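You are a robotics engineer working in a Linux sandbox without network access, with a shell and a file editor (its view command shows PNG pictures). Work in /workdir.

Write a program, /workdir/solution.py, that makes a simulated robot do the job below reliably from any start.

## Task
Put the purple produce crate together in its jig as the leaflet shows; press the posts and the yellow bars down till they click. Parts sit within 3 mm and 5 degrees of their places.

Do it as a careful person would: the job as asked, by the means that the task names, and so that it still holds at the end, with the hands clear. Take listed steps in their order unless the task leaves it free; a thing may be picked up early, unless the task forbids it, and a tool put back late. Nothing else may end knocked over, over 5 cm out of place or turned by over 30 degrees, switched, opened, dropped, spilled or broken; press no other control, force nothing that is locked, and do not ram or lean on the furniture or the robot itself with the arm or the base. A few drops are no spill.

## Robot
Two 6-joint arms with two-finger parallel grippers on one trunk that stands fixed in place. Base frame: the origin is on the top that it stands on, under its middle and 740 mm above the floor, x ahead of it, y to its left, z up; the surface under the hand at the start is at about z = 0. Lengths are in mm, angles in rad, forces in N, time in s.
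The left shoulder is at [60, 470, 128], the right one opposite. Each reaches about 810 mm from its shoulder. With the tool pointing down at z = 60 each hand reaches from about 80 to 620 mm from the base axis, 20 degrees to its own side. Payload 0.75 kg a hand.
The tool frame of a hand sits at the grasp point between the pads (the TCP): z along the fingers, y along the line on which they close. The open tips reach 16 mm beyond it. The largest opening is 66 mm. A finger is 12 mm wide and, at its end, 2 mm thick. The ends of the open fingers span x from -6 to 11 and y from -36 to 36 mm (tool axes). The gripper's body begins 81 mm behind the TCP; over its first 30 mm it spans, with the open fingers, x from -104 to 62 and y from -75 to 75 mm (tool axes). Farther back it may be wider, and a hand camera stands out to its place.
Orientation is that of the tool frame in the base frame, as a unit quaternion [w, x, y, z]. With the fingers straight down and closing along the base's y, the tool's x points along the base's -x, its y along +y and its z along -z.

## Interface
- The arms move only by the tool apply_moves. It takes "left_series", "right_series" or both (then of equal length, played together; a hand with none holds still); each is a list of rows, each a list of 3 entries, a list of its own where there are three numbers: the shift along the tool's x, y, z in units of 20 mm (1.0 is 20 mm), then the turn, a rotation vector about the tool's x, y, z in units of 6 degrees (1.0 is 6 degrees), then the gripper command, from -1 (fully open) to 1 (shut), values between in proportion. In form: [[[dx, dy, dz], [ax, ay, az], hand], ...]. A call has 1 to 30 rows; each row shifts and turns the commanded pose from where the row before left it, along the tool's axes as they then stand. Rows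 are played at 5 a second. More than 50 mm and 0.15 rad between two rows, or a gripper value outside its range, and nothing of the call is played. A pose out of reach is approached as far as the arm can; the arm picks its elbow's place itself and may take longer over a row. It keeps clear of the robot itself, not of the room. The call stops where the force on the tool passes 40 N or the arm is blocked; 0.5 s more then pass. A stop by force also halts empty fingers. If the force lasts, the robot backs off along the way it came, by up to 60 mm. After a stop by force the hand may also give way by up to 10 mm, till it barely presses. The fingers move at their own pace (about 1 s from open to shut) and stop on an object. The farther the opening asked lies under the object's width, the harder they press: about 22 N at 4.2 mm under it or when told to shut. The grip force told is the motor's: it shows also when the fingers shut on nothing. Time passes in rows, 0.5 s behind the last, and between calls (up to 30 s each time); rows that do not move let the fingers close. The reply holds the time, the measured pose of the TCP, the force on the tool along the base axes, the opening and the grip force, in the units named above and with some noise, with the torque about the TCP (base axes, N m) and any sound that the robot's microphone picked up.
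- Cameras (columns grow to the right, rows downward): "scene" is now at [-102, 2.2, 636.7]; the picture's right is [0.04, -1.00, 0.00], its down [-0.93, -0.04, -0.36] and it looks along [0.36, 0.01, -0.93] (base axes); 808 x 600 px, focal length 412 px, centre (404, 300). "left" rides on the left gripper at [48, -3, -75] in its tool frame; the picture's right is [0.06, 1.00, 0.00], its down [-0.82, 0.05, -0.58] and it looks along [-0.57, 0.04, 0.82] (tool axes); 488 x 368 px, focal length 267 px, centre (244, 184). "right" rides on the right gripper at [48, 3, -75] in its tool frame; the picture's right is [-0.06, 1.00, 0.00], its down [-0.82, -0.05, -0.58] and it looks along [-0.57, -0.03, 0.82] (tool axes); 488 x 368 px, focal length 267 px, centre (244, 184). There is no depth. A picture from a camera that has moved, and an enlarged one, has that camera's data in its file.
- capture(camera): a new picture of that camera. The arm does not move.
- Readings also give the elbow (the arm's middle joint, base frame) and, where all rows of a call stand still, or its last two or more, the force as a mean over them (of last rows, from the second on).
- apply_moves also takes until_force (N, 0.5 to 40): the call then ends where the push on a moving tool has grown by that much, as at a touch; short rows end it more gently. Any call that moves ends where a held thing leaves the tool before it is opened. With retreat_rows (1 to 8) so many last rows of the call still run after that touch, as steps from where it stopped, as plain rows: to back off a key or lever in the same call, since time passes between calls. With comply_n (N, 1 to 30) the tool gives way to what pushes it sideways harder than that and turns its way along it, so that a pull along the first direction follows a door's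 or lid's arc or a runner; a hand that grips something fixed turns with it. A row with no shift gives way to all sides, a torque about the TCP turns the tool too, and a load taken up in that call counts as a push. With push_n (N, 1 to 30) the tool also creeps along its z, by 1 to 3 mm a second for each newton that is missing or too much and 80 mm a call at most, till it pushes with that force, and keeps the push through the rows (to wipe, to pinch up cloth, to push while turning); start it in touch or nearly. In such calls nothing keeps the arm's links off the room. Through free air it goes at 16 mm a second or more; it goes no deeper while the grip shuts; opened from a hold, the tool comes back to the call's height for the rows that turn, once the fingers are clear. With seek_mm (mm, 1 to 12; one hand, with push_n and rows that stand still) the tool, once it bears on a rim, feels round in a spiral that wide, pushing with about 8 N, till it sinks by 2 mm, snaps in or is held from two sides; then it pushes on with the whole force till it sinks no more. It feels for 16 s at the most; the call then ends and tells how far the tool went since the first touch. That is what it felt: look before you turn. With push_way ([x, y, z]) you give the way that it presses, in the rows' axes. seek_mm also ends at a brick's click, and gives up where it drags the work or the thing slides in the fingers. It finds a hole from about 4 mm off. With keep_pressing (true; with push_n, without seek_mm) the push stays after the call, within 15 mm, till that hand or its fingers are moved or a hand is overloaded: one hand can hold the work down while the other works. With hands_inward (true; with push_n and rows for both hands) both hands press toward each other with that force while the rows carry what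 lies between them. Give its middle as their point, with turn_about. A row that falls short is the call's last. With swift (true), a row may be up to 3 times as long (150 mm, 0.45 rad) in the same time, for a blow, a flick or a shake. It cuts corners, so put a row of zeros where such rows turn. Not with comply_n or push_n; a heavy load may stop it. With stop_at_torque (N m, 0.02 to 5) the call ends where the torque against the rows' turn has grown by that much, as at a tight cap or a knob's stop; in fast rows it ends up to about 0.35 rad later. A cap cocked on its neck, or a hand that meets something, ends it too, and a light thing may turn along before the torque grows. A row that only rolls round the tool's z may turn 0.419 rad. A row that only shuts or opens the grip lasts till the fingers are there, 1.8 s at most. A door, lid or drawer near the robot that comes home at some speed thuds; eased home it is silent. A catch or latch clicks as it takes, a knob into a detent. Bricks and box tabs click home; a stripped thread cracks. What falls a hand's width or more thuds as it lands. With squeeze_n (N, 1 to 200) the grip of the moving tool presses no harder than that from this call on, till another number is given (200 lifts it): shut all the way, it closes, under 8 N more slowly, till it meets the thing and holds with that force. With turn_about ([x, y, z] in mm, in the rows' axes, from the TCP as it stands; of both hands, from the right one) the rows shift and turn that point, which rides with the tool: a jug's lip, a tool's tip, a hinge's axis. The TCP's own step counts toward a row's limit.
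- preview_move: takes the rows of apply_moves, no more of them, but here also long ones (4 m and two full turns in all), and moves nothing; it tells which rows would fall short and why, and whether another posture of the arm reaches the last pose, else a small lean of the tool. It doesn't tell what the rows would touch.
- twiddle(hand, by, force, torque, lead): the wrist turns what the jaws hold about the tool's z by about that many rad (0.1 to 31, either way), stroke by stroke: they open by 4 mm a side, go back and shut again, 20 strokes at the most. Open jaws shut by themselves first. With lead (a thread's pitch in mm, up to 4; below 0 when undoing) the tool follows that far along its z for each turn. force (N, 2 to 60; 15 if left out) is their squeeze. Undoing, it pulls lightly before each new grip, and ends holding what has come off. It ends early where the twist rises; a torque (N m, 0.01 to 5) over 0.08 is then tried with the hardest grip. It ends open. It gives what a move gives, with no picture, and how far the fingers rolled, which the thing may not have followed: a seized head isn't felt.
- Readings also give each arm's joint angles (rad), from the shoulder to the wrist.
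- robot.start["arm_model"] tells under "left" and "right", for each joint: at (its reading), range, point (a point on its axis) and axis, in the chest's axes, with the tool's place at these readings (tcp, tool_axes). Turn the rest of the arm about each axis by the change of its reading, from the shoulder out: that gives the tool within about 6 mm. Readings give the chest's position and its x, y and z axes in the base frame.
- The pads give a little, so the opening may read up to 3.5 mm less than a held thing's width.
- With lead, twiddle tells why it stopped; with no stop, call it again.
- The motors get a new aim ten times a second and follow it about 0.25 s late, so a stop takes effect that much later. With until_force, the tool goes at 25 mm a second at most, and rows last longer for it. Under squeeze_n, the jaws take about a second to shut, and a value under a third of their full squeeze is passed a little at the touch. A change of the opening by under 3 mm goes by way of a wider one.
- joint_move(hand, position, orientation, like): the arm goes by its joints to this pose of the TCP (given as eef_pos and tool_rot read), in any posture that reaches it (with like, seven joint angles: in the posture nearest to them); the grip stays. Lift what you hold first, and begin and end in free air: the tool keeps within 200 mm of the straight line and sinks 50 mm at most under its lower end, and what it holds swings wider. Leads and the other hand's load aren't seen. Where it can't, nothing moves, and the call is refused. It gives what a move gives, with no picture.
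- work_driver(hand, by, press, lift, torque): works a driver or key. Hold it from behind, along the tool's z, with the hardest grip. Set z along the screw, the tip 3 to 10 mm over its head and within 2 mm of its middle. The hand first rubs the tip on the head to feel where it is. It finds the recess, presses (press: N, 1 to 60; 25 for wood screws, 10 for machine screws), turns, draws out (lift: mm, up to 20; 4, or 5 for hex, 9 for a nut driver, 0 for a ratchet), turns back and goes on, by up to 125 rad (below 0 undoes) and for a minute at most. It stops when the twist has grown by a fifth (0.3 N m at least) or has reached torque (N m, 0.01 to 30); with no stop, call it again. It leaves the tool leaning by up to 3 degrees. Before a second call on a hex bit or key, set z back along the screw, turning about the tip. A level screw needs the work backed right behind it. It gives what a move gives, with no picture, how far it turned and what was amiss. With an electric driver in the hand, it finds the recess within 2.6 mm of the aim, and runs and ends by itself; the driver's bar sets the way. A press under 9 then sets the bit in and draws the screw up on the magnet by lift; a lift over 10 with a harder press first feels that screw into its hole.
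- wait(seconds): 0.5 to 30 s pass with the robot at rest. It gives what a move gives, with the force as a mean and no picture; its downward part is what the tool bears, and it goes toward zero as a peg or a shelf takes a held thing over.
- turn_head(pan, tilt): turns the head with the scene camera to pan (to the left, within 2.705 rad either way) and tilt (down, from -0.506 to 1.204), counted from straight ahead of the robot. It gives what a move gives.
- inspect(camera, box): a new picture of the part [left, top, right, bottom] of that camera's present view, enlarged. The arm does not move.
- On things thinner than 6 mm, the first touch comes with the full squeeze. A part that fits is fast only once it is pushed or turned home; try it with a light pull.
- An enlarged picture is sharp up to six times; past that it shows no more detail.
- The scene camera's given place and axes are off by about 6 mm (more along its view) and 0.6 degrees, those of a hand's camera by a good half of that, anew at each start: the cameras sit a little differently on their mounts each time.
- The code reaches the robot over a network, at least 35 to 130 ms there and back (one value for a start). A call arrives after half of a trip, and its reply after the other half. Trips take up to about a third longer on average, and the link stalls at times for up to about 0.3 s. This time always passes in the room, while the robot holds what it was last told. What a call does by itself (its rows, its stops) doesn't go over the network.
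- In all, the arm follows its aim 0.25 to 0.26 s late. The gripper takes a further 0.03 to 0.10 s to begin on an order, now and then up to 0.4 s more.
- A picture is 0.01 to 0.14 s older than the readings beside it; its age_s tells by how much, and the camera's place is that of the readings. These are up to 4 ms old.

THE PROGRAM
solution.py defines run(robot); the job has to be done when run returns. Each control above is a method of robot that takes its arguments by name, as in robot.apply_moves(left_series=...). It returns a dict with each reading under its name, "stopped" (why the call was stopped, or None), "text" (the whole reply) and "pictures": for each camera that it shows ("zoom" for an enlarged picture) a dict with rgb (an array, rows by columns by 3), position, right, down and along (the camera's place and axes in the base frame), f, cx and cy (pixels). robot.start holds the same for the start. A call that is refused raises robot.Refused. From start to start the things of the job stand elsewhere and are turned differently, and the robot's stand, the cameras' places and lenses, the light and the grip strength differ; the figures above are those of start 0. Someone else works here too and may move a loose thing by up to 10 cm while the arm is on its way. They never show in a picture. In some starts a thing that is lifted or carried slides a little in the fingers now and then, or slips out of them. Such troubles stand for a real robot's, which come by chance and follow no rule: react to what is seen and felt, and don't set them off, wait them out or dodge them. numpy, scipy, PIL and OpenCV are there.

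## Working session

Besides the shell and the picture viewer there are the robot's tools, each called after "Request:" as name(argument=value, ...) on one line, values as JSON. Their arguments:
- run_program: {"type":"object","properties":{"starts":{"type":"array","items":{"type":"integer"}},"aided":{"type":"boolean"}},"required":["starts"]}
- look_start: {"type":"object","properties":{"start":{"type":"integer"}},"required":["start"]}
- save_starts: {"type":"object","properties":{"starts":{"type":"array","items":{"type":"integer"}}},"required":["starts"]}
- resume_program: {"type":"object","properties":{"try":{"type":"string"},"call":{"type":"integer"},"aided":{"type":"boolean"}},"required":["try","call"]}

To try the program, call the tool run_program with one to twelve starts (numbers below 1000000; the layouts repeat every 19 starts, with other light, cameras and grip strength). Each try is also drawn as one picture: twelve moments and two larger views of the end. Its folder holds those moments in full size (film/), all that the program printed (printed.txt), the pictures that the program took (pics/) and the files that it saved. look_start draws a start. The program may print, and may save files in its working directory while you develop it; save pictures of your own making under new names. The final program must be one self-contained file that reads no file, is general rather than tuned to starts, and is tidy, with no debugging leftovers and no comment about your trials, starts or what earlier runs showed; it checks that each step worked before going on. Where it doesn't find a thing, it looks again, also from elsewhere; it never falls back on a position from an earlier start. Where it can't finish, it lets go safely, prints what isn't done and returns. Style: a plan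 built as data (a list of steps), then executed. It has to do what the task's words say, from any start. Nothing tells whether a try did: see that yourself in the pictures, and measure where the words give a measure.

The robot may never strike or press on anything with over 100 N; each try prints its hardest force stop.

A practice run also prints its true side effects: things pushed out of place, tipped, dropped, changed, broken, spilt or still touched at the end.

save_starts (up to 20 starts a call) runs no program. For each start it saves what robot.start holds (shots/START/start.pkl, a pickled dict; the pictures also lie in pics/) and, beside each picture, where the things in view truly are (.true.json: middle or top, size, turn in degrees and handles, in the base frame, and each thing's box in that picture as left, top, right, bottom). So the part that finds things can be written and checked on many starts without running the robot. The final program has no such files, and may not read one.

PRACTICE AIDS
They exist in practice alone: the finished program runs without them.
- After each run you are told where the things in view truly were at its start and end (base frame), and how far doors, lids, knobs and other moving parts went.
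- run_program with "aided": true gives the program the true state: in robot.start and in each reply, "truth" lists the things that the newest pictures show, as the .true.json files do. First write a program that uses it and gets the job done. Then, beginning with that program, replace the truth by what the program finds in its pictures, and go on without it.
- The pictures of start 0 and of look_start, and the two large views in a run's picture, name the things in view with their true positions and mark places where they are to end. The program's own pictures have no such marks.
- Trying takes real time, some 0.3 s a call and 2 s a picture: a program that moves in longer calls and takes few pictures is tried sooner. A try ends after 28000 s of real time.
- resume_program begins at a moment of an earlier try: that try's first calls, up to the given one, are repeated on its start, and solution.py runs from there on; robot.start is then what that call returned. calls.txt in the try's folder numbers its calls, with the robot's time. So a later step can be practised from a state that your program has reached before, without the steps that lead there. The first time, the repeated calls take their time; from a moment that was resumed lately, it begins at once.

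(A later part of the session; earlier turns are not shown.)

```bash
cd /workdir; cat src/d_arm.py
```

```text
# ---------------------------------------------------------------- the arms

DOWN = pose(axes=np.diag([-1.0, 1.0, -1.0]))
JOINTS = [0, 1, 3, 4, 5, 6]


class Chain:
    """The joints of one arm, as the robot describes them."""

    def __init__(self, model, chest):
        self.at = np.array(model["at"])[JOINTS]
        self.limits = np.array(model["range"])[JOINTS]
        self.points = carry(chest, np.array(model["point"])[JOINTS])
        axes = np.array(model["axis"])[JOINTS] @ chest[:3, :3].T
        self.axes = axes / np.linalg.norm(axes, axis=1, keepdims=True)
        self.tool = chest @ pose(model["tcp"], Rotation.from_matrix(np.array(model["tool_axes"]).T).as_matrix())

    def forward(self, angles):
        """The tool's pose, and each joint's point and axis."""
        moved, points, axes = np.eye(4), [], []
        for point, axis, change in zip(self.points, self.axes, angles - self.at):
            points.append(moved[:3, :3] @ point + moved[:3, 3])
            axes.append(moved[:3, :3] @ axis)
            spin = rot(axis * change)
            moved = moved @ pose(point - spin @ point, spin)
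        return moved @ self.tool, np.array(points), np.array(axes)

    def jacobian(self, angles):
        """The tool's pose, and its shift and turn (own axes) for each joint."""
        tool, points, axes = self.forward(angles)
        return tool, np.vstack([(np.cross(axes, tool[:3, 3] - points) @ tool[:3, :3]).T, (axes @ tool[:3, :3]).T])

    def weights(self, angles):
        """The arm's weight about each joint, roughly, in N m."""
        tool, points, axes = self.forward(angles)
        masses = (((points[1] + points[2]) / 2, 0.8, 1), ((points[2] + points[4]) / 2, 0.9, 2), (carry(tool, (-10, 0, -120)), 1.0, 5))
        return np.array([sum(kg * np.cross(Z, at - points[j]) @ axes[j] for at, kg, last in masses if last >= j) / 100 for j in range(6)])

    def solve(self, goal, angles):
        """Joint angles for a pose of the tool, near the given ones, or None."""
        angles = np.array(angles, float)
        for _ in range(40):
            tool, jacobian = self.jacobian(angles)
            miss = offset(tool, goal)
            if np.linalg.norm(miss * [1, 1, 1, 200, 200, 200]) < 0.01:
                return angles
            step = np.linalg.lstsq(jacobian, miss, rcond=None)[0]
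            angles += step * min(1.0, 0.4 / np.abs(step).max())
        return None


class Trouble(Exception):
    """A step that did not work out."""


class Arm:
    """One arm.  Poses are true poses of the tool, as far as the pictures have
    shown them; `command` alone is in the robot's own terms."""

    SLACK = np.array([0.012, 0.026, 0.028, 0.006, 0.016, 0.016])  # spans the joints' friction, rad

    def __init__(self, robot, side, both):
        self.robot, self.side, self.sign, self.both = robot, side, 1 if side == "left" else -1, both
        start = robot.start
        self.chain = Chain(start["arm_model"][side], pose(start["chest position"], np.array(start["chest axes"]).T))
        self.heard = ""
        self.note(start)
        self.command, self.adrift, self.grip = self.read, True, -1.0
        self.mount = inv(self.read @ shift(x=2.7)) @ View(start["pictures"][side]).told
        self.load, self.hold = None, np.eye(4)  # the part in the fingers and its pose there
        # Errors of the joints' zeros, of the tool's place on the wrist and of the shoulder's place.
        self.errors = np.eye(18)[6] * 2.7
        self.doubt = np.diag(np.r_[np.array([1.5, 1.5, 1.5, 3, 3, 3]) * DEG, 2, 2, 3, [0.4 * DEG] * 3,
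                                   5, 5, 1, 0.1 * DEG, 0.1 * DEG, 0.6 * DEG] ** 2)
        self.local = np.eye(4)
        self.trim = np.zeros((2, 6))  # what this arm's joints add to the usual lag, falling and rising

    # -- what the readings and the pictures say

    def note(self, reply):
        w, x, y, z = reply[self.side + "_tool_rot"]
        self.read = pose(reply[self.side + "_eef_pos"], Rotation.from_quat([x, y, z, w]).as_matrix())
        joints = np.array(reply[self.side + "_joint angles"])[JOINTS]
        solved = self.chain.solve(self.read, joints)
        self.angles = joints if solved is None or np.abs(solved - joints).max() > 0.05 else solved
        self.opening = reply[self.side + "_opening"]
        self.force = np.array(reply[self.side + "_wrist_force"])
        self.reply = reply

    def model(self, angles, errors):
        return nudge(nudge(np.eye(4), errors[12:]) @ self.chain.forward(angles + errors[:6])[0], errors[6:12])

    def pose_at(self, angles):
        return self.model(angles, self.errors) @ self.local

    @property
    def other(self):
        return next(arm for arm in self.both.values() if arm is not self)

    @property
    def tool(self):
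        return self.pose_at(self.angles)

    def forearm(self):
        points = self.chain.forward(self.angles)[1]
        along = (points[4] - points[2]) / np.linalg.norm(points[4] - points[2])
        across = np.cross(Z, along) / np.linalg.norm(np.cross(Z, along))
        return pose(points[2], np.column_stack([across, np.cross(along, across), along]))

    def slopes(self):
        here = self.model(self.angles, self.errors)
        return np.column_stack([offset(here, self.model(self.angles, self.errors + 1e-5 * e)) / 1e-5 for e in np.eye(18)])

    def uncertainty(self):
        slopes = self.slopes()
        return slopes @ self.doubt @ slopes.T + np.linalg.inv(spread(1.5, 0.5))

    def learn(self, tool, covariance):
        """Takes in where a picture shows the tool to be now."""
        slopes = self.slopes()
        gain = self.doubt @ slopes.T @ np.linalg.inv(self.uncertainty() + covariance)
        self.errors = self.errors + gain @ offset(self.model(self.angles, self.errors), tool)
        self.doubt = self.doubt - gain @ slopes @ self.doubt
        self.local = inv(self.model(self.angles, self.errors)) @ tool

    def angles_for(self, goal, near=None):
        """Motor angles that put the tool at the goal, or None."""
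        bare = inv(nudge(np.eye(4), self.errors[12:])) @ goal @ inv(self.local) @ inv(nudge(np.eye(4), self.errors[6:12]))
        angles = self.chain.solve(bare, self.guess(bare) if near is None else near + self.errors[:6])
        if angles is None:
            return None
        angles = angles - self.errors[:6]
        if near is None:
            angles[5] = wrap(angles[5])
        low, high = self.chain.limits.T
        return angles if np.all((angles > low + 0.08) & (angles < high - 0.08)) else None

    def guess(self, goal):
        """A rough posture with the elbow up and the forearm not turned over."""
        wrist = carry(goal, (0, 0, -200)) - self.chain.points[1]
        angles = np.array([np.arctan2(wrist[1], wrist[0]) * np.sign(self.chain.axes[0, 2]), 0.0, 1.7, 0.0, 1.45, 0.0])
        angles[5] = offset(self.chain.forward(angles)[0], goal)[5] * np.sign(self.chain.axes[5] @ self.chain.tool[:3, 2])
        return angles

    def strain(self, goal):
        """How awkward a pose is for the arm: near 0 if it is easy, infinite if out of reach."""
        angles = self.angles_for(goal)
        if angles is None or angles[4] < 0.2:
            return np.inf
        points = self.chain.forward(angles)[1]
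        reach = np.linalg.norm(points[4] - points[1])
        excess = [(reach - 530) / 35, (230 - reach) / 30, (0.7 - angles[4]) / 0.25, (angles[4] - 1.9) / 0.15,
                  (abs(angles[5]) - 2.4) / 0.3, abs(angles[5]) / 8, abs(angles[3]) / 1.2]
        return float(np.sum(np.maximum(excess, 0) ** 2))

    # -- moving

    def lag(self, angles, way):
        """How far each joint's command must lie beyond its aim, for sag and friction, coming this way (-1 to 1)."""
        weight = self.chain.weights(angles)
        sag = -weight * (0, 2.3, 2.4, 13, 12, 0)
        friction = (5.5, 3.7, 2.5, 2, 2.5, 5.5) + 1.05 * np.abs(weight)
        return (sag + way * friction) / 1000 + (self.trim[0] * (1 - way) + self.trim[1] * (1 + way)) / 2

    def adapt(self, target, way, share):
        """Takes a share of what the joints missed their target by into their lag."""
        self.trim[(way > 0).astype(int), np.arange(6)] += share * np.abs(way) * np.clip(target - self.angles, -0.012, 0.012)
        self.trim = np.clip(self.trim, -0.015, 0.015)

    def take_reply(self, reply):
        """Any stop makes the robot take both hands' measured poses as the commanded ones."""
        self.heard += str(reply.get("heard") or "") + " "
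        if reply.get("heard") or reply.get("stopped"): note('   said', said(reply))  # DEV
        for arm in self.both.values():
            arm.note(reply)
            if reply["stopped"]:
                arm.command, arm.adrift = arm.read, True
        return reply["stopped"]

    @property
    def latched(self):
        """Whether the part in the fingers was heard to snap in, and not to pop out again."""
        return self.load is not None and self.heard.rfind("snap") > self.heard.rfind("pop")

    def play(self, commands, **options):
        """Sends commanded poses, a row each.  Returns why it stopped, or None."""
        for first in range(0, len(commands), 30):
            rows = []
            for command in commands[first:first + 30]:
                step = offset(self.command, command)
                rows.append([(step[:3] / 20).tolist(), (step[3:] / (6 * DEG)).tolist(), float(self.grip)])
                self.command = command
            stopped = self.take_reply(self.robot.apply_moves(**{self.side + "_series": rows}, **options))
            if stopped:
                return stopped
        return None

    def anchor(self):
        """Rows are relative; this tells the robot outright what the commanded pose is."""
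        lag = self.commanded() - self.angles
        if self.adrift or np.any(lag < self.lag(self.angles, -1) - 0.012) or np.any(lag > self.lag(self.angles, 1) + 0.012):
            note('   anchor', self.side, self.adrift, 1000 * lag)
            command = self.read
            try:
                self.take_reply(self.robot.joint_move(hand=self.side, position=self.reply[self.side + "_eef_pos"],
                                                      orientation=self.reply[self.side + "_tool_rot"],
                                                      like=self.reply[self.side + "_joint angles"]))
            except self.robot.Refused:
                note('REFUSED anchor')
                return
            self.command, self.adrift = command, False

    def commanded(self):
        angles = self.chain.solve(self.command, self.angles)
        return self.angles if angles is None else angles

    def line(self, start, end, pace):
        """Commands between two postures; the tool goes straight and turns as the joints do."""
        a, b = self.chain.forward(start)[0], self.chain.forward(end)[0]
        count = int(max(np.linalg.norm(b[:3, 3] - a[:3, 3]) / pace, np.abs(end - start).max() / 0.1)) + 1
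        while True:
            commands = [a]
            for share in np.arange(1, count + 1) / count:
                turned = self.chain.forward(start + share * (end - start))[0]
                commands.append(pose(a[:3, 3] + share * (b[:3, 3] - a[:3, 3]), turned[:3, :3]))
            if max(np.linalg.norm(offset(p, q)[3:]) for p, q in zip(commands, commands[1:])) < 0.14:
                return commands[1:]
            count += 1 + count // 4

    def go(self, *goals, pace=30.0, high=False):
        """Through free air to these poses, one after the other; if `high`, rather above them than below."""
        commands, angles = [], self.commanded()
        for goal in goals:
            end = self.angles_for(goal)
            if end is None:
                raise Trouble(f"the {self.side} arm cannot reach {np.round(goal[:3, 3])}")
            end += self.lag(end, np.array([0, -1, -1, 0, 0, 0]) if high else np.clip((end - angles) / 0.03, -1, 1))
            commands += self.line(angles, end, pace)
            before = angles  # DEV
            angles = end
        stopped = self.play(commands)
        if not stopped: laglog(self, 2 * np.sign(angles - before) * (np.abs(angles - before) > 0.06), angles); note('   go', (self.tool - goals[-1])[:3, 3])  # DEV
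        if stopped:
            raise Trouble(stopped)

    def travel(self, goal):
        """Across to a pose, turning about the upright so that a load stays level."""
        self.anchor()
        start, end = self.tool, self.angles_for(goal)
        way = []
        if end is not None:
            swing = (end - self.angles)[[0, 5]] @ np.sign(self.chain.axes[[0, 5], 2])
            yaw = swing + wrap(yaw_of(goal @ inv(start)) - swing)
            rest = rotvec(inv(turn(z=yaw) @ start) @ goal)
            for share in (0.25, 0.5, 0.75):
                axes = (turn(z=yaw * share) @ start @ turn(*rest * share))[:3, :3]
                way.append(pose(start[:3, 3] + share * (goal[:3, 3] - start[:3, 3]), axes))
        self.go(*[p for p in way if self.strain(p) < 10], goal, high=True)

    def glide(self, goal, pace=4.0, free=True, strict=True):
        """Straight to a pose nearby, first taking up the friction of the joints that reverse."""
        start, end = self.angles, self.angles_for(goal, self.angles)
        if end is None:
            raise Trouble(f"the {self.side} arm cannot reach {np.round(goal[:3, 3])}")
        way = np.sign(end - start) * (np.abs(end - start) > 0.004)
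        first, last = (at + np.where(way, self.lag(at, way), self.commanded() - start) for at in (start, end))
        stopped = self.play([self.chain.forward(first)[0]] + self.line(first, last, pace))
        miss = offset(goal, self.tool); note('   glide', miss[:3], miss[3:] / DEG, way.astype(int), 1000 * (last - self.angles), self.force)  # DEV
        if free and not stopped: laglog(self, way, last)  # DEV
        if stopped and strict:
            raise Trouble(stopped)
        if free and not stopped:
            self.adapt(end, way, 0.25)

    def settle(self, goal, within=0.5, rounds=5, point=(0, 0, 0)):
        """Brings the tool closely to a pose nearby.  Every joint comes in from
        the side from which it would go on downward, so that friction acts alike each time."""
        target = self.angles_for(goal, self.angles)
        lower = self.angles_for(shift(z=-10) @ goal, self.angles)
        if target is None or lower is None:
            raise Trouble(f"the {self.side} arm cannot reach {np.round(goal[:3, 3])}")
        way = np.where(lower >= target - 0.002, 1, -1)
        lead = way * self.SLACK
        for count in range(rounds):
            if self.latched:
                raise Trouble(f"the {self.side} hand's load is fast")
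            aim = target + self.lag(target, way)
            back = self.line(self.commanded(), aim - 1.2 * lead, 15.0)
            stopped = self.play(back + [self.chain.forward(aim - share * lead)[0] for share in (1.2, 0.6, 0.25, 0.08, 0, 0)])
            miss = offset(goal @ shift(*point), self.tool @ shift(*point))
            laglog(self, way, aim); note('   settle', miss[:3], miss[3:] / DEG, way, 1000 * (aim - self.angles), self.force)  # DEV
            if stopped or np.linalg.norm(miss[:3]) > 9:
                raise Trouble(f"something is in the {self.side} hand's way")
            self.adapt(target, way, (0.55, 0.45, 0.4)[min(count, 2)])
            if np.linalg.norm(miss[:3] * (1, 1, 0.4)) < within and np.linalg.norm(miss[3:]) < within * DEG:
                break

    def relax(self):
        """Takes a push off: the command goes back to where the arm is."""
        self.play(self.line(self.commanded(), self.angles + self.lag(self.angles, 0), 4.0))

    def rise(self, height):
        """Straight up, till the readings show the tool at this height."""
        for _ in range(4):
            lack = height - self.tool[2, 3]
            if lack < 3:
                return
            self.play([shift(z=z) @ self.command for z in np.linspace(0, lack + 3, int(lack / 15) + 3)[1:]])
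        raise Trouble(f"the {self.side} hand does not come up")

    def open_to(self, opening):
        """Sets the opening that the fingers take during the next move."""
        self.grip = max(1 - opening / 33, -1.0)

    def fingers(self, opening):
        self.open_to(opening)
        self.play([self.command])

    def park(self):
        """Out of the way, with the hand's camera watching the crate from the side."""
        goal = shift(265, 400 * self.sign, 270) @ turn(z=-self.sign * np.pi / 2) @ DOWN @ turn(y=-30 * DEG)
        if np.linalg.norm(offset(goal, self.tool) * (1, 1, 1, 200, 200, 200)) > 25:
            self.travel(goal)
```

```bash
cd /workdir; cat src/e_eyes.py
```

```text
# ---------------------------------------------------------------- looking

# The kit: each part's kind, the holder that it comes in, and its place there.
KIT = {f"post {i + 1}": ("post", "block", shift(x, y, 6))
       for i, (x, y) in enumerate(((31, 31), (-31, 31), (-31, -31), (31, -31)))}
KIT.update({name: (name[:-2], "stand", shift(0, y, 8))
            for name, y in (("short wall 1", -66), ("short wall 2", -22), ("long wall 1", 22), ("long wall 2", 66))})
KIT.update({"bar 1": ("bar", None, None), "bar 2": ("bar", None, None)})


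def kind_of(name):
    return KIT[name][0]


def shape_of(name):
    return {"floor": FLOOR, "block": BLOCK, "stand": STAND}.get(name) or SHAPES[kind_of(name)]


def level(a, z=None):
    return shift(a[0, 3], a[1, 3], a[2, 3] if z is None else z) @ turn(z=yaw_of(a))


# The outcome of a fit: all poses, the covariance of each hand that looked, and how well each thing matches.
Finding = namedtuple("Finding", "poses doubts match")


class Bench:
    """The robot, its cameras and what is known of the things on the table."""

    def __init__(self, robot):
        self.robot = robot
        self.arms = {}
        self.arms.update({side: Arm(robot, side, self.arms) for side in ("left", "right")})
        self.lens = {name: View(picture) for name, picture in robot.start["pictures"].items()}
        self.scene_error = np.eye(4)
        self.poses = {"scene": self.lens["scene"].told}
        self.stocked = {name for name in KIT if KIT[name][1]}  # still in their holders
        self.rested = set()  # put down to be taken anew
        self.placed = {}  # each part of the crate with its pose on the floor

    def view(self, camera, points=None, margin=8):
        """A new picture, enlarged about these points if any are given."""
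        if points is None:
            return View(self.robot.capture(camera=camera)["pictures"][camera])
        lens = self.lens[camera]
        eye = self.poses["scene"] if camera == "scene" else self.arms[camera].tool @ self.arms[camera].mount
        at = lens.pixels(carry(inv(eye), points))
        low, high = at.min(0) - margin, at.max(0) + margin
        size = lens.size * np.clip(((high - low) / lens.size).max(), 1 / 6, 1)
        low = np.clip((low + high - size) / 2, 0, lens.size - size)
        box = [int(round(v)) for v in np.r_[low, low + size]]
        return View(self.robot.inspect(camera=camera, box=box)["pictures"]["zoom"])

    def close_up(self, name, camera="scene", margin=8):
        return self.view(camera, carry(self.poses[name], shape_of(name).corners()), margin)

    def state(self):
        """All poses, with those of the hands, their cameras and what they hold brought up to date."""
        for side, arm in self.arms.items():
            self.poses[side] = arm.tool
            self.poses[side + " camera"] = arm.tool @ arm.mount
            self.poses[side + " forearm"] = arm.forearm()
            if arm.load:
                self.poses[arm.load] = arm.tool @ arm.hold
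        self.poses.update({name: self.poses["floor"] @ place for name, place in self.placed.items()})
        return dict(self.poses)

    def sight(self, view, camera, name, weight=1.0):
        cover = [(shape_of(other), other) for other in [*KIT, "floor", "block", "stand"] if other != name and other in self.poses]
        for side, arm in self.arms.items():
            cover += [((fingers_shape if side == camera else hand_shape)(arm.opening), side), (FOREARM, side + " forearm")]
        return Sight(view, camera if camera == "scene" else camera + " camera", shape_of(name), name, cover, weight)

    # -- the floor and the hands

    def find_floor(self):
        """Finds the crate's floor, and from it where the scene camera truly is."""
        whole = self.view("scene")
        poses = dict(self.state(), floor=shift(200, 0, FLOOR_TOP))
        sights = [self.sight(whole, "scene", "floor")]
        trials = around(poses["floor"], (0, 100, 4), (1, 120, 4), (5, 16 * DEG, 2 * DEG))
        fits = [fit(dict(poses, floor=t), ["floor"], sights, [(None, "floor", t, spread(8, 1))], (6, 4, 3))[0]
                for t in hunt(sights, poses, "floor", trials)]
        poses = max(fits, key=sights[0].match)
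        halves = [carry(poses["floor"], [(x, y, 0) for x in (-110, 110) for y in ys]) for ys in ((-155, 0), (0, 155))]
        sights = [self.sight(self.view("scene", half), "scene", "floor") for half in halves]
        poses = fit(poses, ["floor"], sights, reaches=(8, 4))[0]
        ties = [(None, "floor", level(poses["floor"], FLOOR_TOP), spread((50, 50, 0.01), (0.001, 0.001, 20))),
                (None, "scene", whole.told, spread(6, 0.6))]
        poses = fit(poses, ["floor", "scene"], sights, ties, (8, 4, 3, 3))[0]
        if min(s.match(poses) for s in sights) < 0.55:
            return False
        self.poses.update(floor=poses["floor"], scene=poses["scene"])
        self.scene_error = inv(whole.told) @ poses["scene"]
        return True

    def find_fingers(self, arm):
        """Finds where the hand's camera sits, from the fingertips in its picture."""
        view = self.view(arm.side, carry(arm.tool, [(0, -45, 20), (0, 45, 20), (15, 0, -10)]))
        sights = [Sight(view, "eye", fingers_shape(arm.opening), "tool", solid=False)]
        poses, ties = dict(tool=np.eye(4), eye=arm.mount), [(None, "eye", arm.mount, spread(4, 0.35))]
        trials = around(arm.mount, (0, 9, 1), (1, 9, 1), (2, 12, 1.5))
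        poses = max((fit(dict(poses, eye=t), ["eye"], sights, ties, (12, 8, 4, 3))[0]
                     for t in hunt(sights, poses, "eye", trials, 5)), key=sights[0].match)
        note('find_fingers', arm.side, sights[0].match(poses), six(inv(arm.mount) @ poses["eye"])); show(sights, poses, 'fingers')
        if sights[0].match(poses) < 0.55:
            return False
        arm.mount = poses["eye"]
        return True

    def find_hand(self, arm, view):
        """Finds the hand from its picture of the crate, knowing little beforehand."""
        eye, poses, doubt = arm.side + " camera", self.state(), arm.uncertainty()
        crate = joined([self.sight(view, arm.side, name) for name in ["floor", *self.placed]], poses, "floor")
        sights = [Sight(view, eye, crate, "floor", solid=False)]
        wide = np.clip(3 * np.sqrt(np.diag(doubt))[3:], 1.5 * DEG, 10 * DEG)
        step = wide.max() / 12
        wrist = around(arm.tool @ shift(z=-200), (3, wide[0], step), (4, wide[1], step), (5, wide[2], 2 * step))
        ties = [(arm.side, eye, arm.mount, RIGID), (None, arm.side, arm.tool, np.linalg.inv(doubt))]
        fits = [fit({**poses, eye: t, arm.side: t @ inv(arm.mount)}, [arm.side, eye], sights, ties, (10, 6, 4, 3))
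                for t in [poses[eye]] + hunt(sights, poses, eye, wrist @ shift(z=200) @ arm.mount, 5, 3)]
        poses, covariance = max(fits, key=lambda f: sights[0].match(f[0]))
        note('find_hand', arm.side, [sights[0].match(f[0]) for f in fits], six(inv(arm.tool) @ poses[arm.side]))
        if sights[0].match(poses) < 0.5:
            return False
        arm.learn(poses[arm.side], covariance[:6, :6])
        return True

    def observe(self, things, views, reaches=(12, 6, 4, 3), fair=True):
        """Fits the hands that took these pictures, what they hold and the things named.

        `things` tells for each how well it is known; `views` has a picture by camera."""
        poses, free, ties, names = self.state(), [], [], list(things)
        for arm in (self.arms[side] for side in views if side in self.arms):
            free += [arm.side, arm.side + " camera"]
            ties += [(None, arm.side, arm.tool, np.linalg.inv(arm.uncertainty())), (arm.side, arm.side + " camera", arm.mount, RIGID)]
            if arm.load:
                names.append(arm.load)
                ties.append((arm.side, arm.load, arm.hold, spread((2, 0.4, 2), (1.5, 3, 1.5))))
        ties += [("floor", name, self.placed[name], known) if name in self.placed else (None, name, poses[name], known)
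                 for name, known in things.items()]
        sights = [self.sight(view, camera, name) for camera, view in views.items() for name in names]
        poses, covariance = fit(poses, free + names, sights, ties, reaches)
        doubts = {name: covariance[6 * i:6 * i + 6, 6 * i:6 * i + 6] for i, name in enumerate(free) if name in self.arms}
        global LAST; LAST = sights  # DEV
        return Finding(poses, doubts, matches(sights, poses, fair))

    def accept(self, finding):
        show(LAST, finding.poses, 'ok')  # DEV
        for side, doubt in finding.doubts.items():
            arm = self.arms[side]
            arm.learn(finding.poses[side], doubt)
            if arm.load:
                arm.hold = inv(finding.poses[side]) @ finding.poses[arm.load]
        self.poses.update(finding.poses)

    def search_hold(self, arm, views, poses, swings):
        """Searches for where a part may have slid or swung to in the fingers.  Returns the best hold and its match."""
        name, tool = arm.load, poses[arm.side]
        sights = [self.sight(view, camera, name) for camera, view in views.items()]
        fall = tool[:3, :3].T @ -Z + 0.1 * Z
        pinch = tool @ shift(z=5) @ turn(y=np.arctan2(fall[0], fall[2]))
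        slides = around(shift(z=18), (0, 6, 2), (2, 30, 1.5), (4, 15 * DEG, 1.5 * DEG))
        fits = []
        for swing in swings:
            swung = turn(y=swing * DEG) @ inv(pinch) @ poses[name]
            for start in hunt(sights, {**poses, name: pinch @ swung}, name, pinch @ slides @ swung, 5, 3):
                fits.append(fit({**poses, name: start}, [name], sights, [(None, name, start, spread(2, 2))], (8, 5, 3))[0])
        match, found = max(((matches(sights, found)[name], found) for found in fits), key=lambda item: item[0])
        return inv(tool) @ found[name], match

    # -- the loose parts

    def refine(self, names, views, slack, reaches=(10, 6, 4, 3)):
        """Fits parts to pictures of the scene camera.  Returns the poses and the poorest match."""
        poses = self.state()
        sights = [self.sight(view, "scene", name) for view in views for name in names]
        poses = fit(poses, names, sights, [(None, name, poses[name], slack) for name in names], reaches)[0]
        return poses, min(matches(sights, poses).values())

    def find_holder(self, holder):
        """Finds the block of posts or the stand of walls, with the parts that are still in it."""
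        names = [name for name in KIT if name in self.stocked and KIT[name][1] == holder]
        colour, height, reach = ("wood", 15, 36) if holder == "block" else ("purple", 60, 48)
        whole, camera = self.view("scene"), self.poses["scene"]
        patches = blobs(whole, camera, colour, height, 700, 29)
        patches.sort(key=lambda p: abs(p[:, 1].mean() - self.poses.get(holder, shift(y=-280 if holder == "block" else 280))[1, 3]))
        inner = {"post": [(x, y, z) for x in (-9, 9) for y in (-9, 9) for z in (35, 70, 105)],
                 "long wall": [(x, 0, z) for x in np.linspace(-104, 104, 7) for z in (40, 70, 92)],
                 "short wall": [(x, 0, z) for x in np.linspace(-64, 64, 5) for z in (40, 70, 92)]}
        points = np.vstack([carry(KIT[name][2], inner[kind_of(name)]) for name in names])
        middle = shift(*-np.mean([KIT[name][2][:2, 3] for name in names], 0)) if holder == "stand" else np.eye(4)
        for patch in patches[:3]:
            centre = shift(*(patch[:, :2].min(0) + patch[:, :2].max(0)) / 2)
            trials = around(centre, (0, reach, 3), (1, reach, 3), (5, np.pi, 3 * DEG)) @ middle
            shares = coloured(whole, camera, trials, points, "black" if holder == "block" else "purple")
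            if holder == "block":
                shares += 0.5 * coloured(whole, camera, trials, [(x, y, 12) for x in (-46, 0, 46) for y in (-46, 0, 46)], "wood")
            else:
                beyond = [carry(KIT[name][2], (end * (shape_of(name).boxes[0, 1, 0] + 6), 0, 90)) for name in names for end in (1, -1)]
                shares -= 0.3 * coloured(whole, camera, trials, beyond, "purple")
            best = trials[np.argsort(-shares)[:1500]]
            view = self.view("scene", carry(best[0], np.vstack([carry(KIT[name][2], shape_of(name).corners()) for name in names])), 14)
            results = []
            for start in distinct(best, lambda t: np.vstack([(t @ KIT[name][2])[:3, 3] for name in names]), 4):
                for lean in ((0,) if holder == "block" else (3.3 * DEG, -3.3 * DEG)):
                    results.append(self.fit_holder(holder, names, start, lean, view))
            poses, match = max(results, key=lambda result: result[1])
            note('find_holder', holder, [round(r[1], 2) for r in results], six(poses[holder]))
            if match > 0.5:
                self.poses.update({name: poses[name] for name in [holder, *names]})
                return True
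        return False

    def fit_holder(self, holder, names, start, lean, view):
        places = {name: KIT[name][2] @ shift(z=11) @ turn(x=lean) @ shift(z=-11) for name in names}
        self.poses.update({name: start @ place for name, place in places.items()}, **{holder: start})
        poses = self.state()
        sights = [self.sight(view, "scene", name) for name in names]
        whole = Sight(view, "scene", joined(sights, poses, holder), holder, solid=False)
        start = hunt([whole], poses, holder, around(start, (0, 7 if holder == "block" else 14, 1), (1, 7, 1), (5, 6 * DEG, DEG)), 4, 1)[0]
        poses.update({name: start @ place for name, place in places.items()}, **{holder: start})
        ties = [(None, holder, start, spread((10, 10, 0.2), (0.05, 0.05, 10)))]
        poses = fit(poses, [holder, *names], sights, ties + [(holder, n, places[n], spread(0.2, 0.2)) for n in names], (8, 5))[0]
        slack = spread((1, 1, 0.2), (1, 1, 2)) if holder == "block" else spread((6, 1, 0.2), (1.5, 0.2, 0.5))
        poses = fit(poses, [holder, *names], sights, ties + [(holder, n, places[n], slack) for n in names], (6, 4, 3))[0]
        return poses, np.mean(list(matches(sights, poses).values()))

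    def find_bars(self, names):
        """Finds the bars that lie on the table; each name goes to the one nearest to where it was."""
        whole, found, name = self.view("scene"), [], names[0]
        before = {n: self.poses.pop(n, self.poses["floor"]) for n in names}
        for patch in blobs(whole, self.poses["scene"], "yellow", BAR_THICKNESS, 2500):
            (x, y), (a, b), angle = cv2.minAreaRect(np.float32(patch[:, :2]))
            if not (140 < max(a, b) < 205 and min(a, b) < 50):
                continue
            self.poses[name] = shift(x, y) @ turn(z=(angle + 90 * (b > a)) * DEG)
            view = self.close_up(name)
            self.poses[name] = hunt([self.sight(view, "scene", name)], self.state(), name,
                                    around(self.poses[name], (0, 20, 1), (1, 6, 1), (5, 3 * DEG, 0.5 * DEG)), 5, 1)[0]
            poses, match = self.refine([name], [view], spread((5, 5, 0.05), (0.05, 0.05, 5)))
            note('find_bar', match, six(poses[name]))
            del self.poses[name]
            if match > 0.45:
                found.append(poses[name])
        for name in names[:len(found)]:
            self.poses[name] = found.pop(int(np.argmin([np.linalg.norm(p[:2, 3] - before[name][:2, 3]) for p in found])))
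        return names[0] in self.poses
```

```bash
cd /workdir; cat src/f_skills.py
```

```text
# ---------------------------------------------------------------- grasps

CLEAR = 146.0  # nothing on the table is this high, the leaflet aside
CARRY = {"post": 180, "long wall": 170, "short wall": 170, "bar": 185}  # height of a carried part's underside
WIDTH = {"post": 24, "long wall": 10, "short wall": 10, "bar": 28}
OPENING = {"post": 42, "long wall": 28, "short wall": 30, "bar": 48}
FOOT_RADIUS = 112.0  # an arm's foot reaches out this far above the table
FLOOR_PLAY = spread((0.7, 0.7, 0.01), (0.01, 0.01, 0.3))


def grasp(kind, along=0.0, tilt=0.0):
    """The tool's pose in the part's frame.  The hand's camera is on the -x side;
    a tilt leans the hand toward +x, so that the camera looks more steeply down."""
    height = {"post": 60, "bar": 2.5}.get(kind, WALL_HEIGHT - 33 * np.cos(tilt * DEG))
    return shift(along, 0, height) @ turn(y=tilt * DEG) @ DOWN @ shift(z=-16)


def grasps(kind):
    """The usual grasps of a part, each with a cost."""
    far = {"post": 0, "short wall": 45}.get(kind, 60)
    tilts = (0, 15) if kind == "post" else (0, 8, -8, 16, -16, 26, -26, 36, 45)
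    return [(grasp(kind, along, tilt), (tilt / 30) ** 2 + (along / 25) ** 2) for along in range(-far, far + 1, 15) for tilt in tilts]


def likenesses(kind):
    """The turns that leave a part looking the same."""
    return [turn(z=k * np.pi / 2) for k in range(0, 4, 1 if kind == "post" else 2)]


class Handler(Bench):
    """Takes parts up, carries them and puts them down."""

    # -- choosing

    def gap(self, points, name):
        """The least gap between these points and all things but the one named."""
        x, y, z = points.T
        gaps = [np.min(np.hypot(x + 0.157 * z, y) - np.where(z < 25, 45, 28)),  # the camera's pole
                np.min((345 + 0.72 * z - x) * 0.81 + 1000 * (z > 275))]  # the leaflet
        for arm in self.arms.values():
            foot = arm.chain.points[0]
            gaps.append(np.min(np.maximum(np.hypot(x - foot[0], y - foot[1]) - np.where(z < 105, FOOT_RADIUS, 50), z - 168)))
        poses = self.state()
        gaps += [shape_of(other).distance(carry(inv(poses[other]), points))
                 for other in [*KIT, "block", "stand"] if other in poses and other != name]
        return min(gaps)

    def cost(self, arm, name, part, hand):
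        """How bad it is to hold a part so at this pose, and at carrying height over it."""
        kind = kind_of(name)
        strain = max(arm.strain(part @ hand), arm.strain(level(part, max(CARRY[kind], part[2, 3])) @ hand))
        if strain == np.inf:
            return strain
        gap = self.gap(carry(part @ hand, hand_skin(OPENING[kind])), name)
        return strain + (max(12 - gap, 0) / 5) ** 2 + 3 * max(4 - gap, 0)

    def best_turn(self, arm, name, part, hand, watched=False):
        """The cheapest of a part's like poses, with its cost.  Where the scene camera
        is to watch, the hand's bulky side had better point away from it."""
        options = [part @ like for like in likenesses(kind_of(name))]
        costs = [self.cost(arm, name, p, hand) + watched * 0.5 * (1 + (p @ hand)[0, 0]) for p in options]
        return options[int(np.argmin(costs))], min(costs)

    def best_grasp(self, arm, name, options, place=None):
        """The best of some grasps for taking a part and, if a place is given, for putting it there."""
        best, least = options[0][0], np.inf
        for hand, cost in sorted(options, key=lambda option: option[1]):
            for part in [self.poses[name]] + ([] if place is None else [self.poses["floor"] @ place]):
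                if cost < least:
                    cost += self.best_turn(arm, name, part, hand)[1]
            if cost < least:
                best, least = hand, cost
        note('best_grasp', arm.side, name, least, six(best @ shift(z=16) @ DOWN))
        return best, least

    # -- taking

    def aim_at(self, arm, name, reach):
        """Looks at a part with the hand's camera and puts the hand's pose right."""
        names = [n for n in self.stocked if KIT[n][1] == KIT[name][1]] if name in self.stocked else [name]
        things = {n: spread((0.7, 0.7, 0.3), (0.7, 0.7, 1)) for n in names}
        found = self.observe(things, {arm.side: self.view(arm.side)}, (reach, 8, 5, 3), fair=False)
        note('aim_at', name, found.match, 'tool', six(inv(arm.tool) @ found.poses[arm.side]), 'part', six(inv(self.poses[name]) @ found.poses[name]))
        if found.match[name] < 0.45:
            raise Trouble(f"{name} is not where it was")
        self.accept(found)

    def grip(self, arm, name, hand):
        """Comes down over a part and shuts the fingers on it."""
        kind = kind_of(name)
        self.poses[name] = part = self.best_turn(arm, name, self.poses[name], hand)[0]
        hover = shape_of(name).boxes[..., 2].max() - (hand @ shift(z=16))[2, 3] + (40 if kind == "bar" else 22)
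        arm.open_to(OPENING[kind])
        above = part @ shift(z=hover) @ hand
        arm.travel(shift(z=max(CLEAR + 35 - above[2, 3], 0)) @ above)
        arm.go(above, pace=15)
        self.aim_at(arm, name, 18)
        arm.glide(self.poses[name] @ shift(z=hover - 14) @ hand)
        arm.glide(self.poses[name] @ shift(z=2) @ hand, pace=6)
        self.aim_at(arm, name, 14)
        if np.linalg.norm(offset(self.poses[name] @ hand, arm.tool)[:3]) > 1.8:
            arm.settle(self.poses[name] @ hand, 1.2, 3)
        arm.fingers(0)
        note('gripped', name, arm.opening, 'miss', six(inv(self.poses[name] @ hand) @ arm.tool))
        if not WIDTH[kind] - 4.5 < arm.opening < WIDTH[kind] + 2:
            raise Trouble(f"the fingers missed {name}")
        arm.load, arm.hold, arm.heard = name, inv(arm.tool) @ self.poses[name], ""
        arm.hold[1, 3] -= carry(arm.hold, (hand @ shift(z=10))[:3, 3])[1]
        self.stocked.discard(name)
        self.rested.discard(name)

    def way_out(self, arm, part):
        """A pose for a low part from which it can rise without catching under the arm's foot."""
        name, foot = arm.load, arm.chain.points[0]
        skin = shape_of(name).skin(12)

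        def distance(trial):
            return np.linalg.norm(carry(trial, skin)[:, :2] - foot[:2], axis=1).min()

        if distance(part) > FOOT_RADIUS + 8:
            return part
        away = np.sign((part[:3, 3] - foot) @ part[:3, 0])
        pitch = shift(-89 * away) @ turn(y=-9 * DEG * away) @ shift(89 * away) if kind_of(name) == "bar" else np.eye(4)
        moves = [(x, y, yaw) for x in range(0, 85, 4) for y in (0, -10, 10, -20, 20) for yaw in (0, -10, 10)]
        trials = [(part @ shift(x * away, y) @ turn(z=yaw * DEG) @ pitch, x + 2 * abs(y) + 2 * abs(yaw)) for x, y, yaw in moves]
        trials = [(trial, cost + 10 * max(12 - self.gap(carry(trial, skin), name), 0))
                  for trial, cost in trials if FOOT_RADIUS + 8 < distance(trial) < FOOT_RADIUS + 16]
        return min(trials, key=lambda item: item[1])[0] if trials else part

    def take(self, arm, name, hand):
        """Grips a part and lifts it clear."""
        self.grip(arm, name, hand)
        kind = kind_of(name)
        part = shift(z=6 if kind == "bar" else 28) @ arm.tool @ arm.hold
        out = self.way_out(arm, part)
        note('way_out', six(inv(part) @ out))
        if kind != "bar" or out is not part:
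            arm.glide(part @ inv(arm.hold))
        if out is not part:
            arm.glide(out @ inv(arm.hold))
        self.check_hold(arm)
        arm.go(shift(z=40) @ out @ inv(arm.hold), level(out @ shift(z=60 * (kind == "post")), CARRY[kind]) @ inv(arm.hold), pace=15, high=True)
        self.check_hold(arm)

    # -- carrying

    def check_hold(self, arm):
        if arm.opening < 2:
            raise Trouble(f"{arm.load} slipped")

    def measure(self, arm, points, margin=10):
        """Finds how the held part stands to the crate.  The other cameras look at these points of the part."""
        name, other = arm.load, arm.other
        self.check_hold(arm)
        points = carry(arm.tool @ arm.hold, points)
        points = np.vstack([points + margin * way for way in (X, -X, Y, -Y, Z, -Z)])
        views = {arm.side: self.view(arm.side), "scene": self.view("scene", points),
                 other.side: self.view(other.side, np.vstack([points, carry(self.poses["floor"], FLOOR.corners())]))}
        if not self.find_hand(other, views[other.side]):
            del views[other.side]
        found = self.observe(self.crate(), views)
        first, was = found.match[name], arm.hold  # DEV
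        for swings in ((0,), (30, -30, 60, -60, 90, -90)):
            hold, match = self.search_hold(arm, views, found.poses, swings)
            if match > max(found.match[name] + 0.06, 0.5):
                note('SLID', name, found.match[name], match, six(inv(arm.hold) @ hold))
                arm.hold = hold
                found = self.observe(self.crate(), views)
            if found.match[name] > 0.55:
                break
        note('measure', name, [first, match, found.match[name], found.match['floor']], 'hold', six(inv(was) @ inv(found.poses[arm.side]) @ found.poses[name]), 'tool', six(inv(arm.tool) @ found.poses[arm.side]))
        if found.match[name] < 0.45 or found.match["floor"] < 0.45:
            show(LAST, found.poses, 'bad')  # DEV
            raise Trouble(f"{name} is not seen in the hand")
        self.accept(found)

    def crate(self):
        """What there is of the crate, with how far each part may be from where it was."""
        return {"floor": FLOOR_PLAY, **{name: spread(0.3, 0.2) for name in self.placed}}

    def tool_for(self, arm, place):
        return self.poses["floor"] @ place @ inv(arm.hold)

    def miss(self, arm, place):
        return offset(self.poses["floor"] @ place, arm.tool @ arm.hold)

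    def bring(self, arm, place):
        """Carries the held part over its place.  Returns that place, turned the handiest way."""
        floor = self.poses["floor"]
        part = self.best_turn(arm, arm.load, floor @ place, inv(arm.hold), watched=True)[0]
        arm.travel(level(part, CARRY[kind_of(arm.load)]) @ inv(arm.hold))
        self.measure(arm, shape_of(arm.load).corners(), 45)
        return inv(floor) @ part

    def let_go(self, arm, wider=18):
        """Opens the fingers and draws the hand up."""
        name, part = arm.load, arm.tool @ arm.hold
        arm.fingers(WIDTH[kind_of(name)] + wider)
        arm.load, self.poses[name] = None, part
        arm.glide(shift(z=30) @ arm.tool, pace=6, strict=False)
        arm.rise(CLEAR + 40)

    def set_down(self, arm, place):
        """Stands a post, or lays a bar, at a place from which a hand can take it anew."""
        name, place = arm.load, self.bring(arm, place)
        arm.go(self.tool_for(arm, place @ shift(z=20)), pace=18)
        self.measure(arm, WATCHED[kind_of(name)])
        arm.settle(self.tool_for(arm, place @ shift(z=7)), 1.5, 2, arm.hold[:3, 3])
        arm.glide(self.tool_for(arm, place @ shift(z=-1.5)), pace=2, free=False)
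        note('set down', six(nudge(np.eye(4), self.miss(arm, place))))
        self.let_go(arm, 28)
        self.poses[name] = level(self.poses[name], FLOOR_TOP + place[2, 3])
        arm.park()

    def hand_over(self, giver, taker, hand):
        """Passes a wall from hand to hand above the crate."""
        name = giver.load
        meeting = shift(self.poses["floor"][0, 3], 0, CARRY[kind_of(name)]) @ turn(z=giver.sign * np.pi / 2)
        giver.travel(meeting @ inv(giver.hold))
        self.measure(giver, shape_of(name).corners(), 35)
        goal = self.state()[name] @ turn(z=np.pi) @ hand
        taker.open_to(OPENING[kind_of(name)])
        taker.travel(goal @ shift(-40, 0, -70))
        taker.go(goal @ shift(z=-55), pace=12)
        for back in (42, 0):
            self.measure(giver, shape_of(name).corners())
            goal = self.state()[name] @ turn(z=np.pi) @ hand
            taker.glide(goal @ shift(z=-back))
        taker.fingers(0)
        note('taken', taker.opening, six(inv(goal) @ taker.tool))
        if not WIDTH[kind_of(name)] - 4.5 < taker.opening < WIDTH[kind_of(name)] + 2:
            raise Trouble(f"the {taker.side} hand missed {name}")
        taker.hold = inv(taker.tool) @ self.state()[name] @ turn(z=np.pi)
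        taker.load, giver.load, taker.heard = name, None, ""
        giver.fingers(OPENING[kind_of(name)])
        giver.glide(giver.tool @ shift(z=-55), pace=6)
        giver.park()
```

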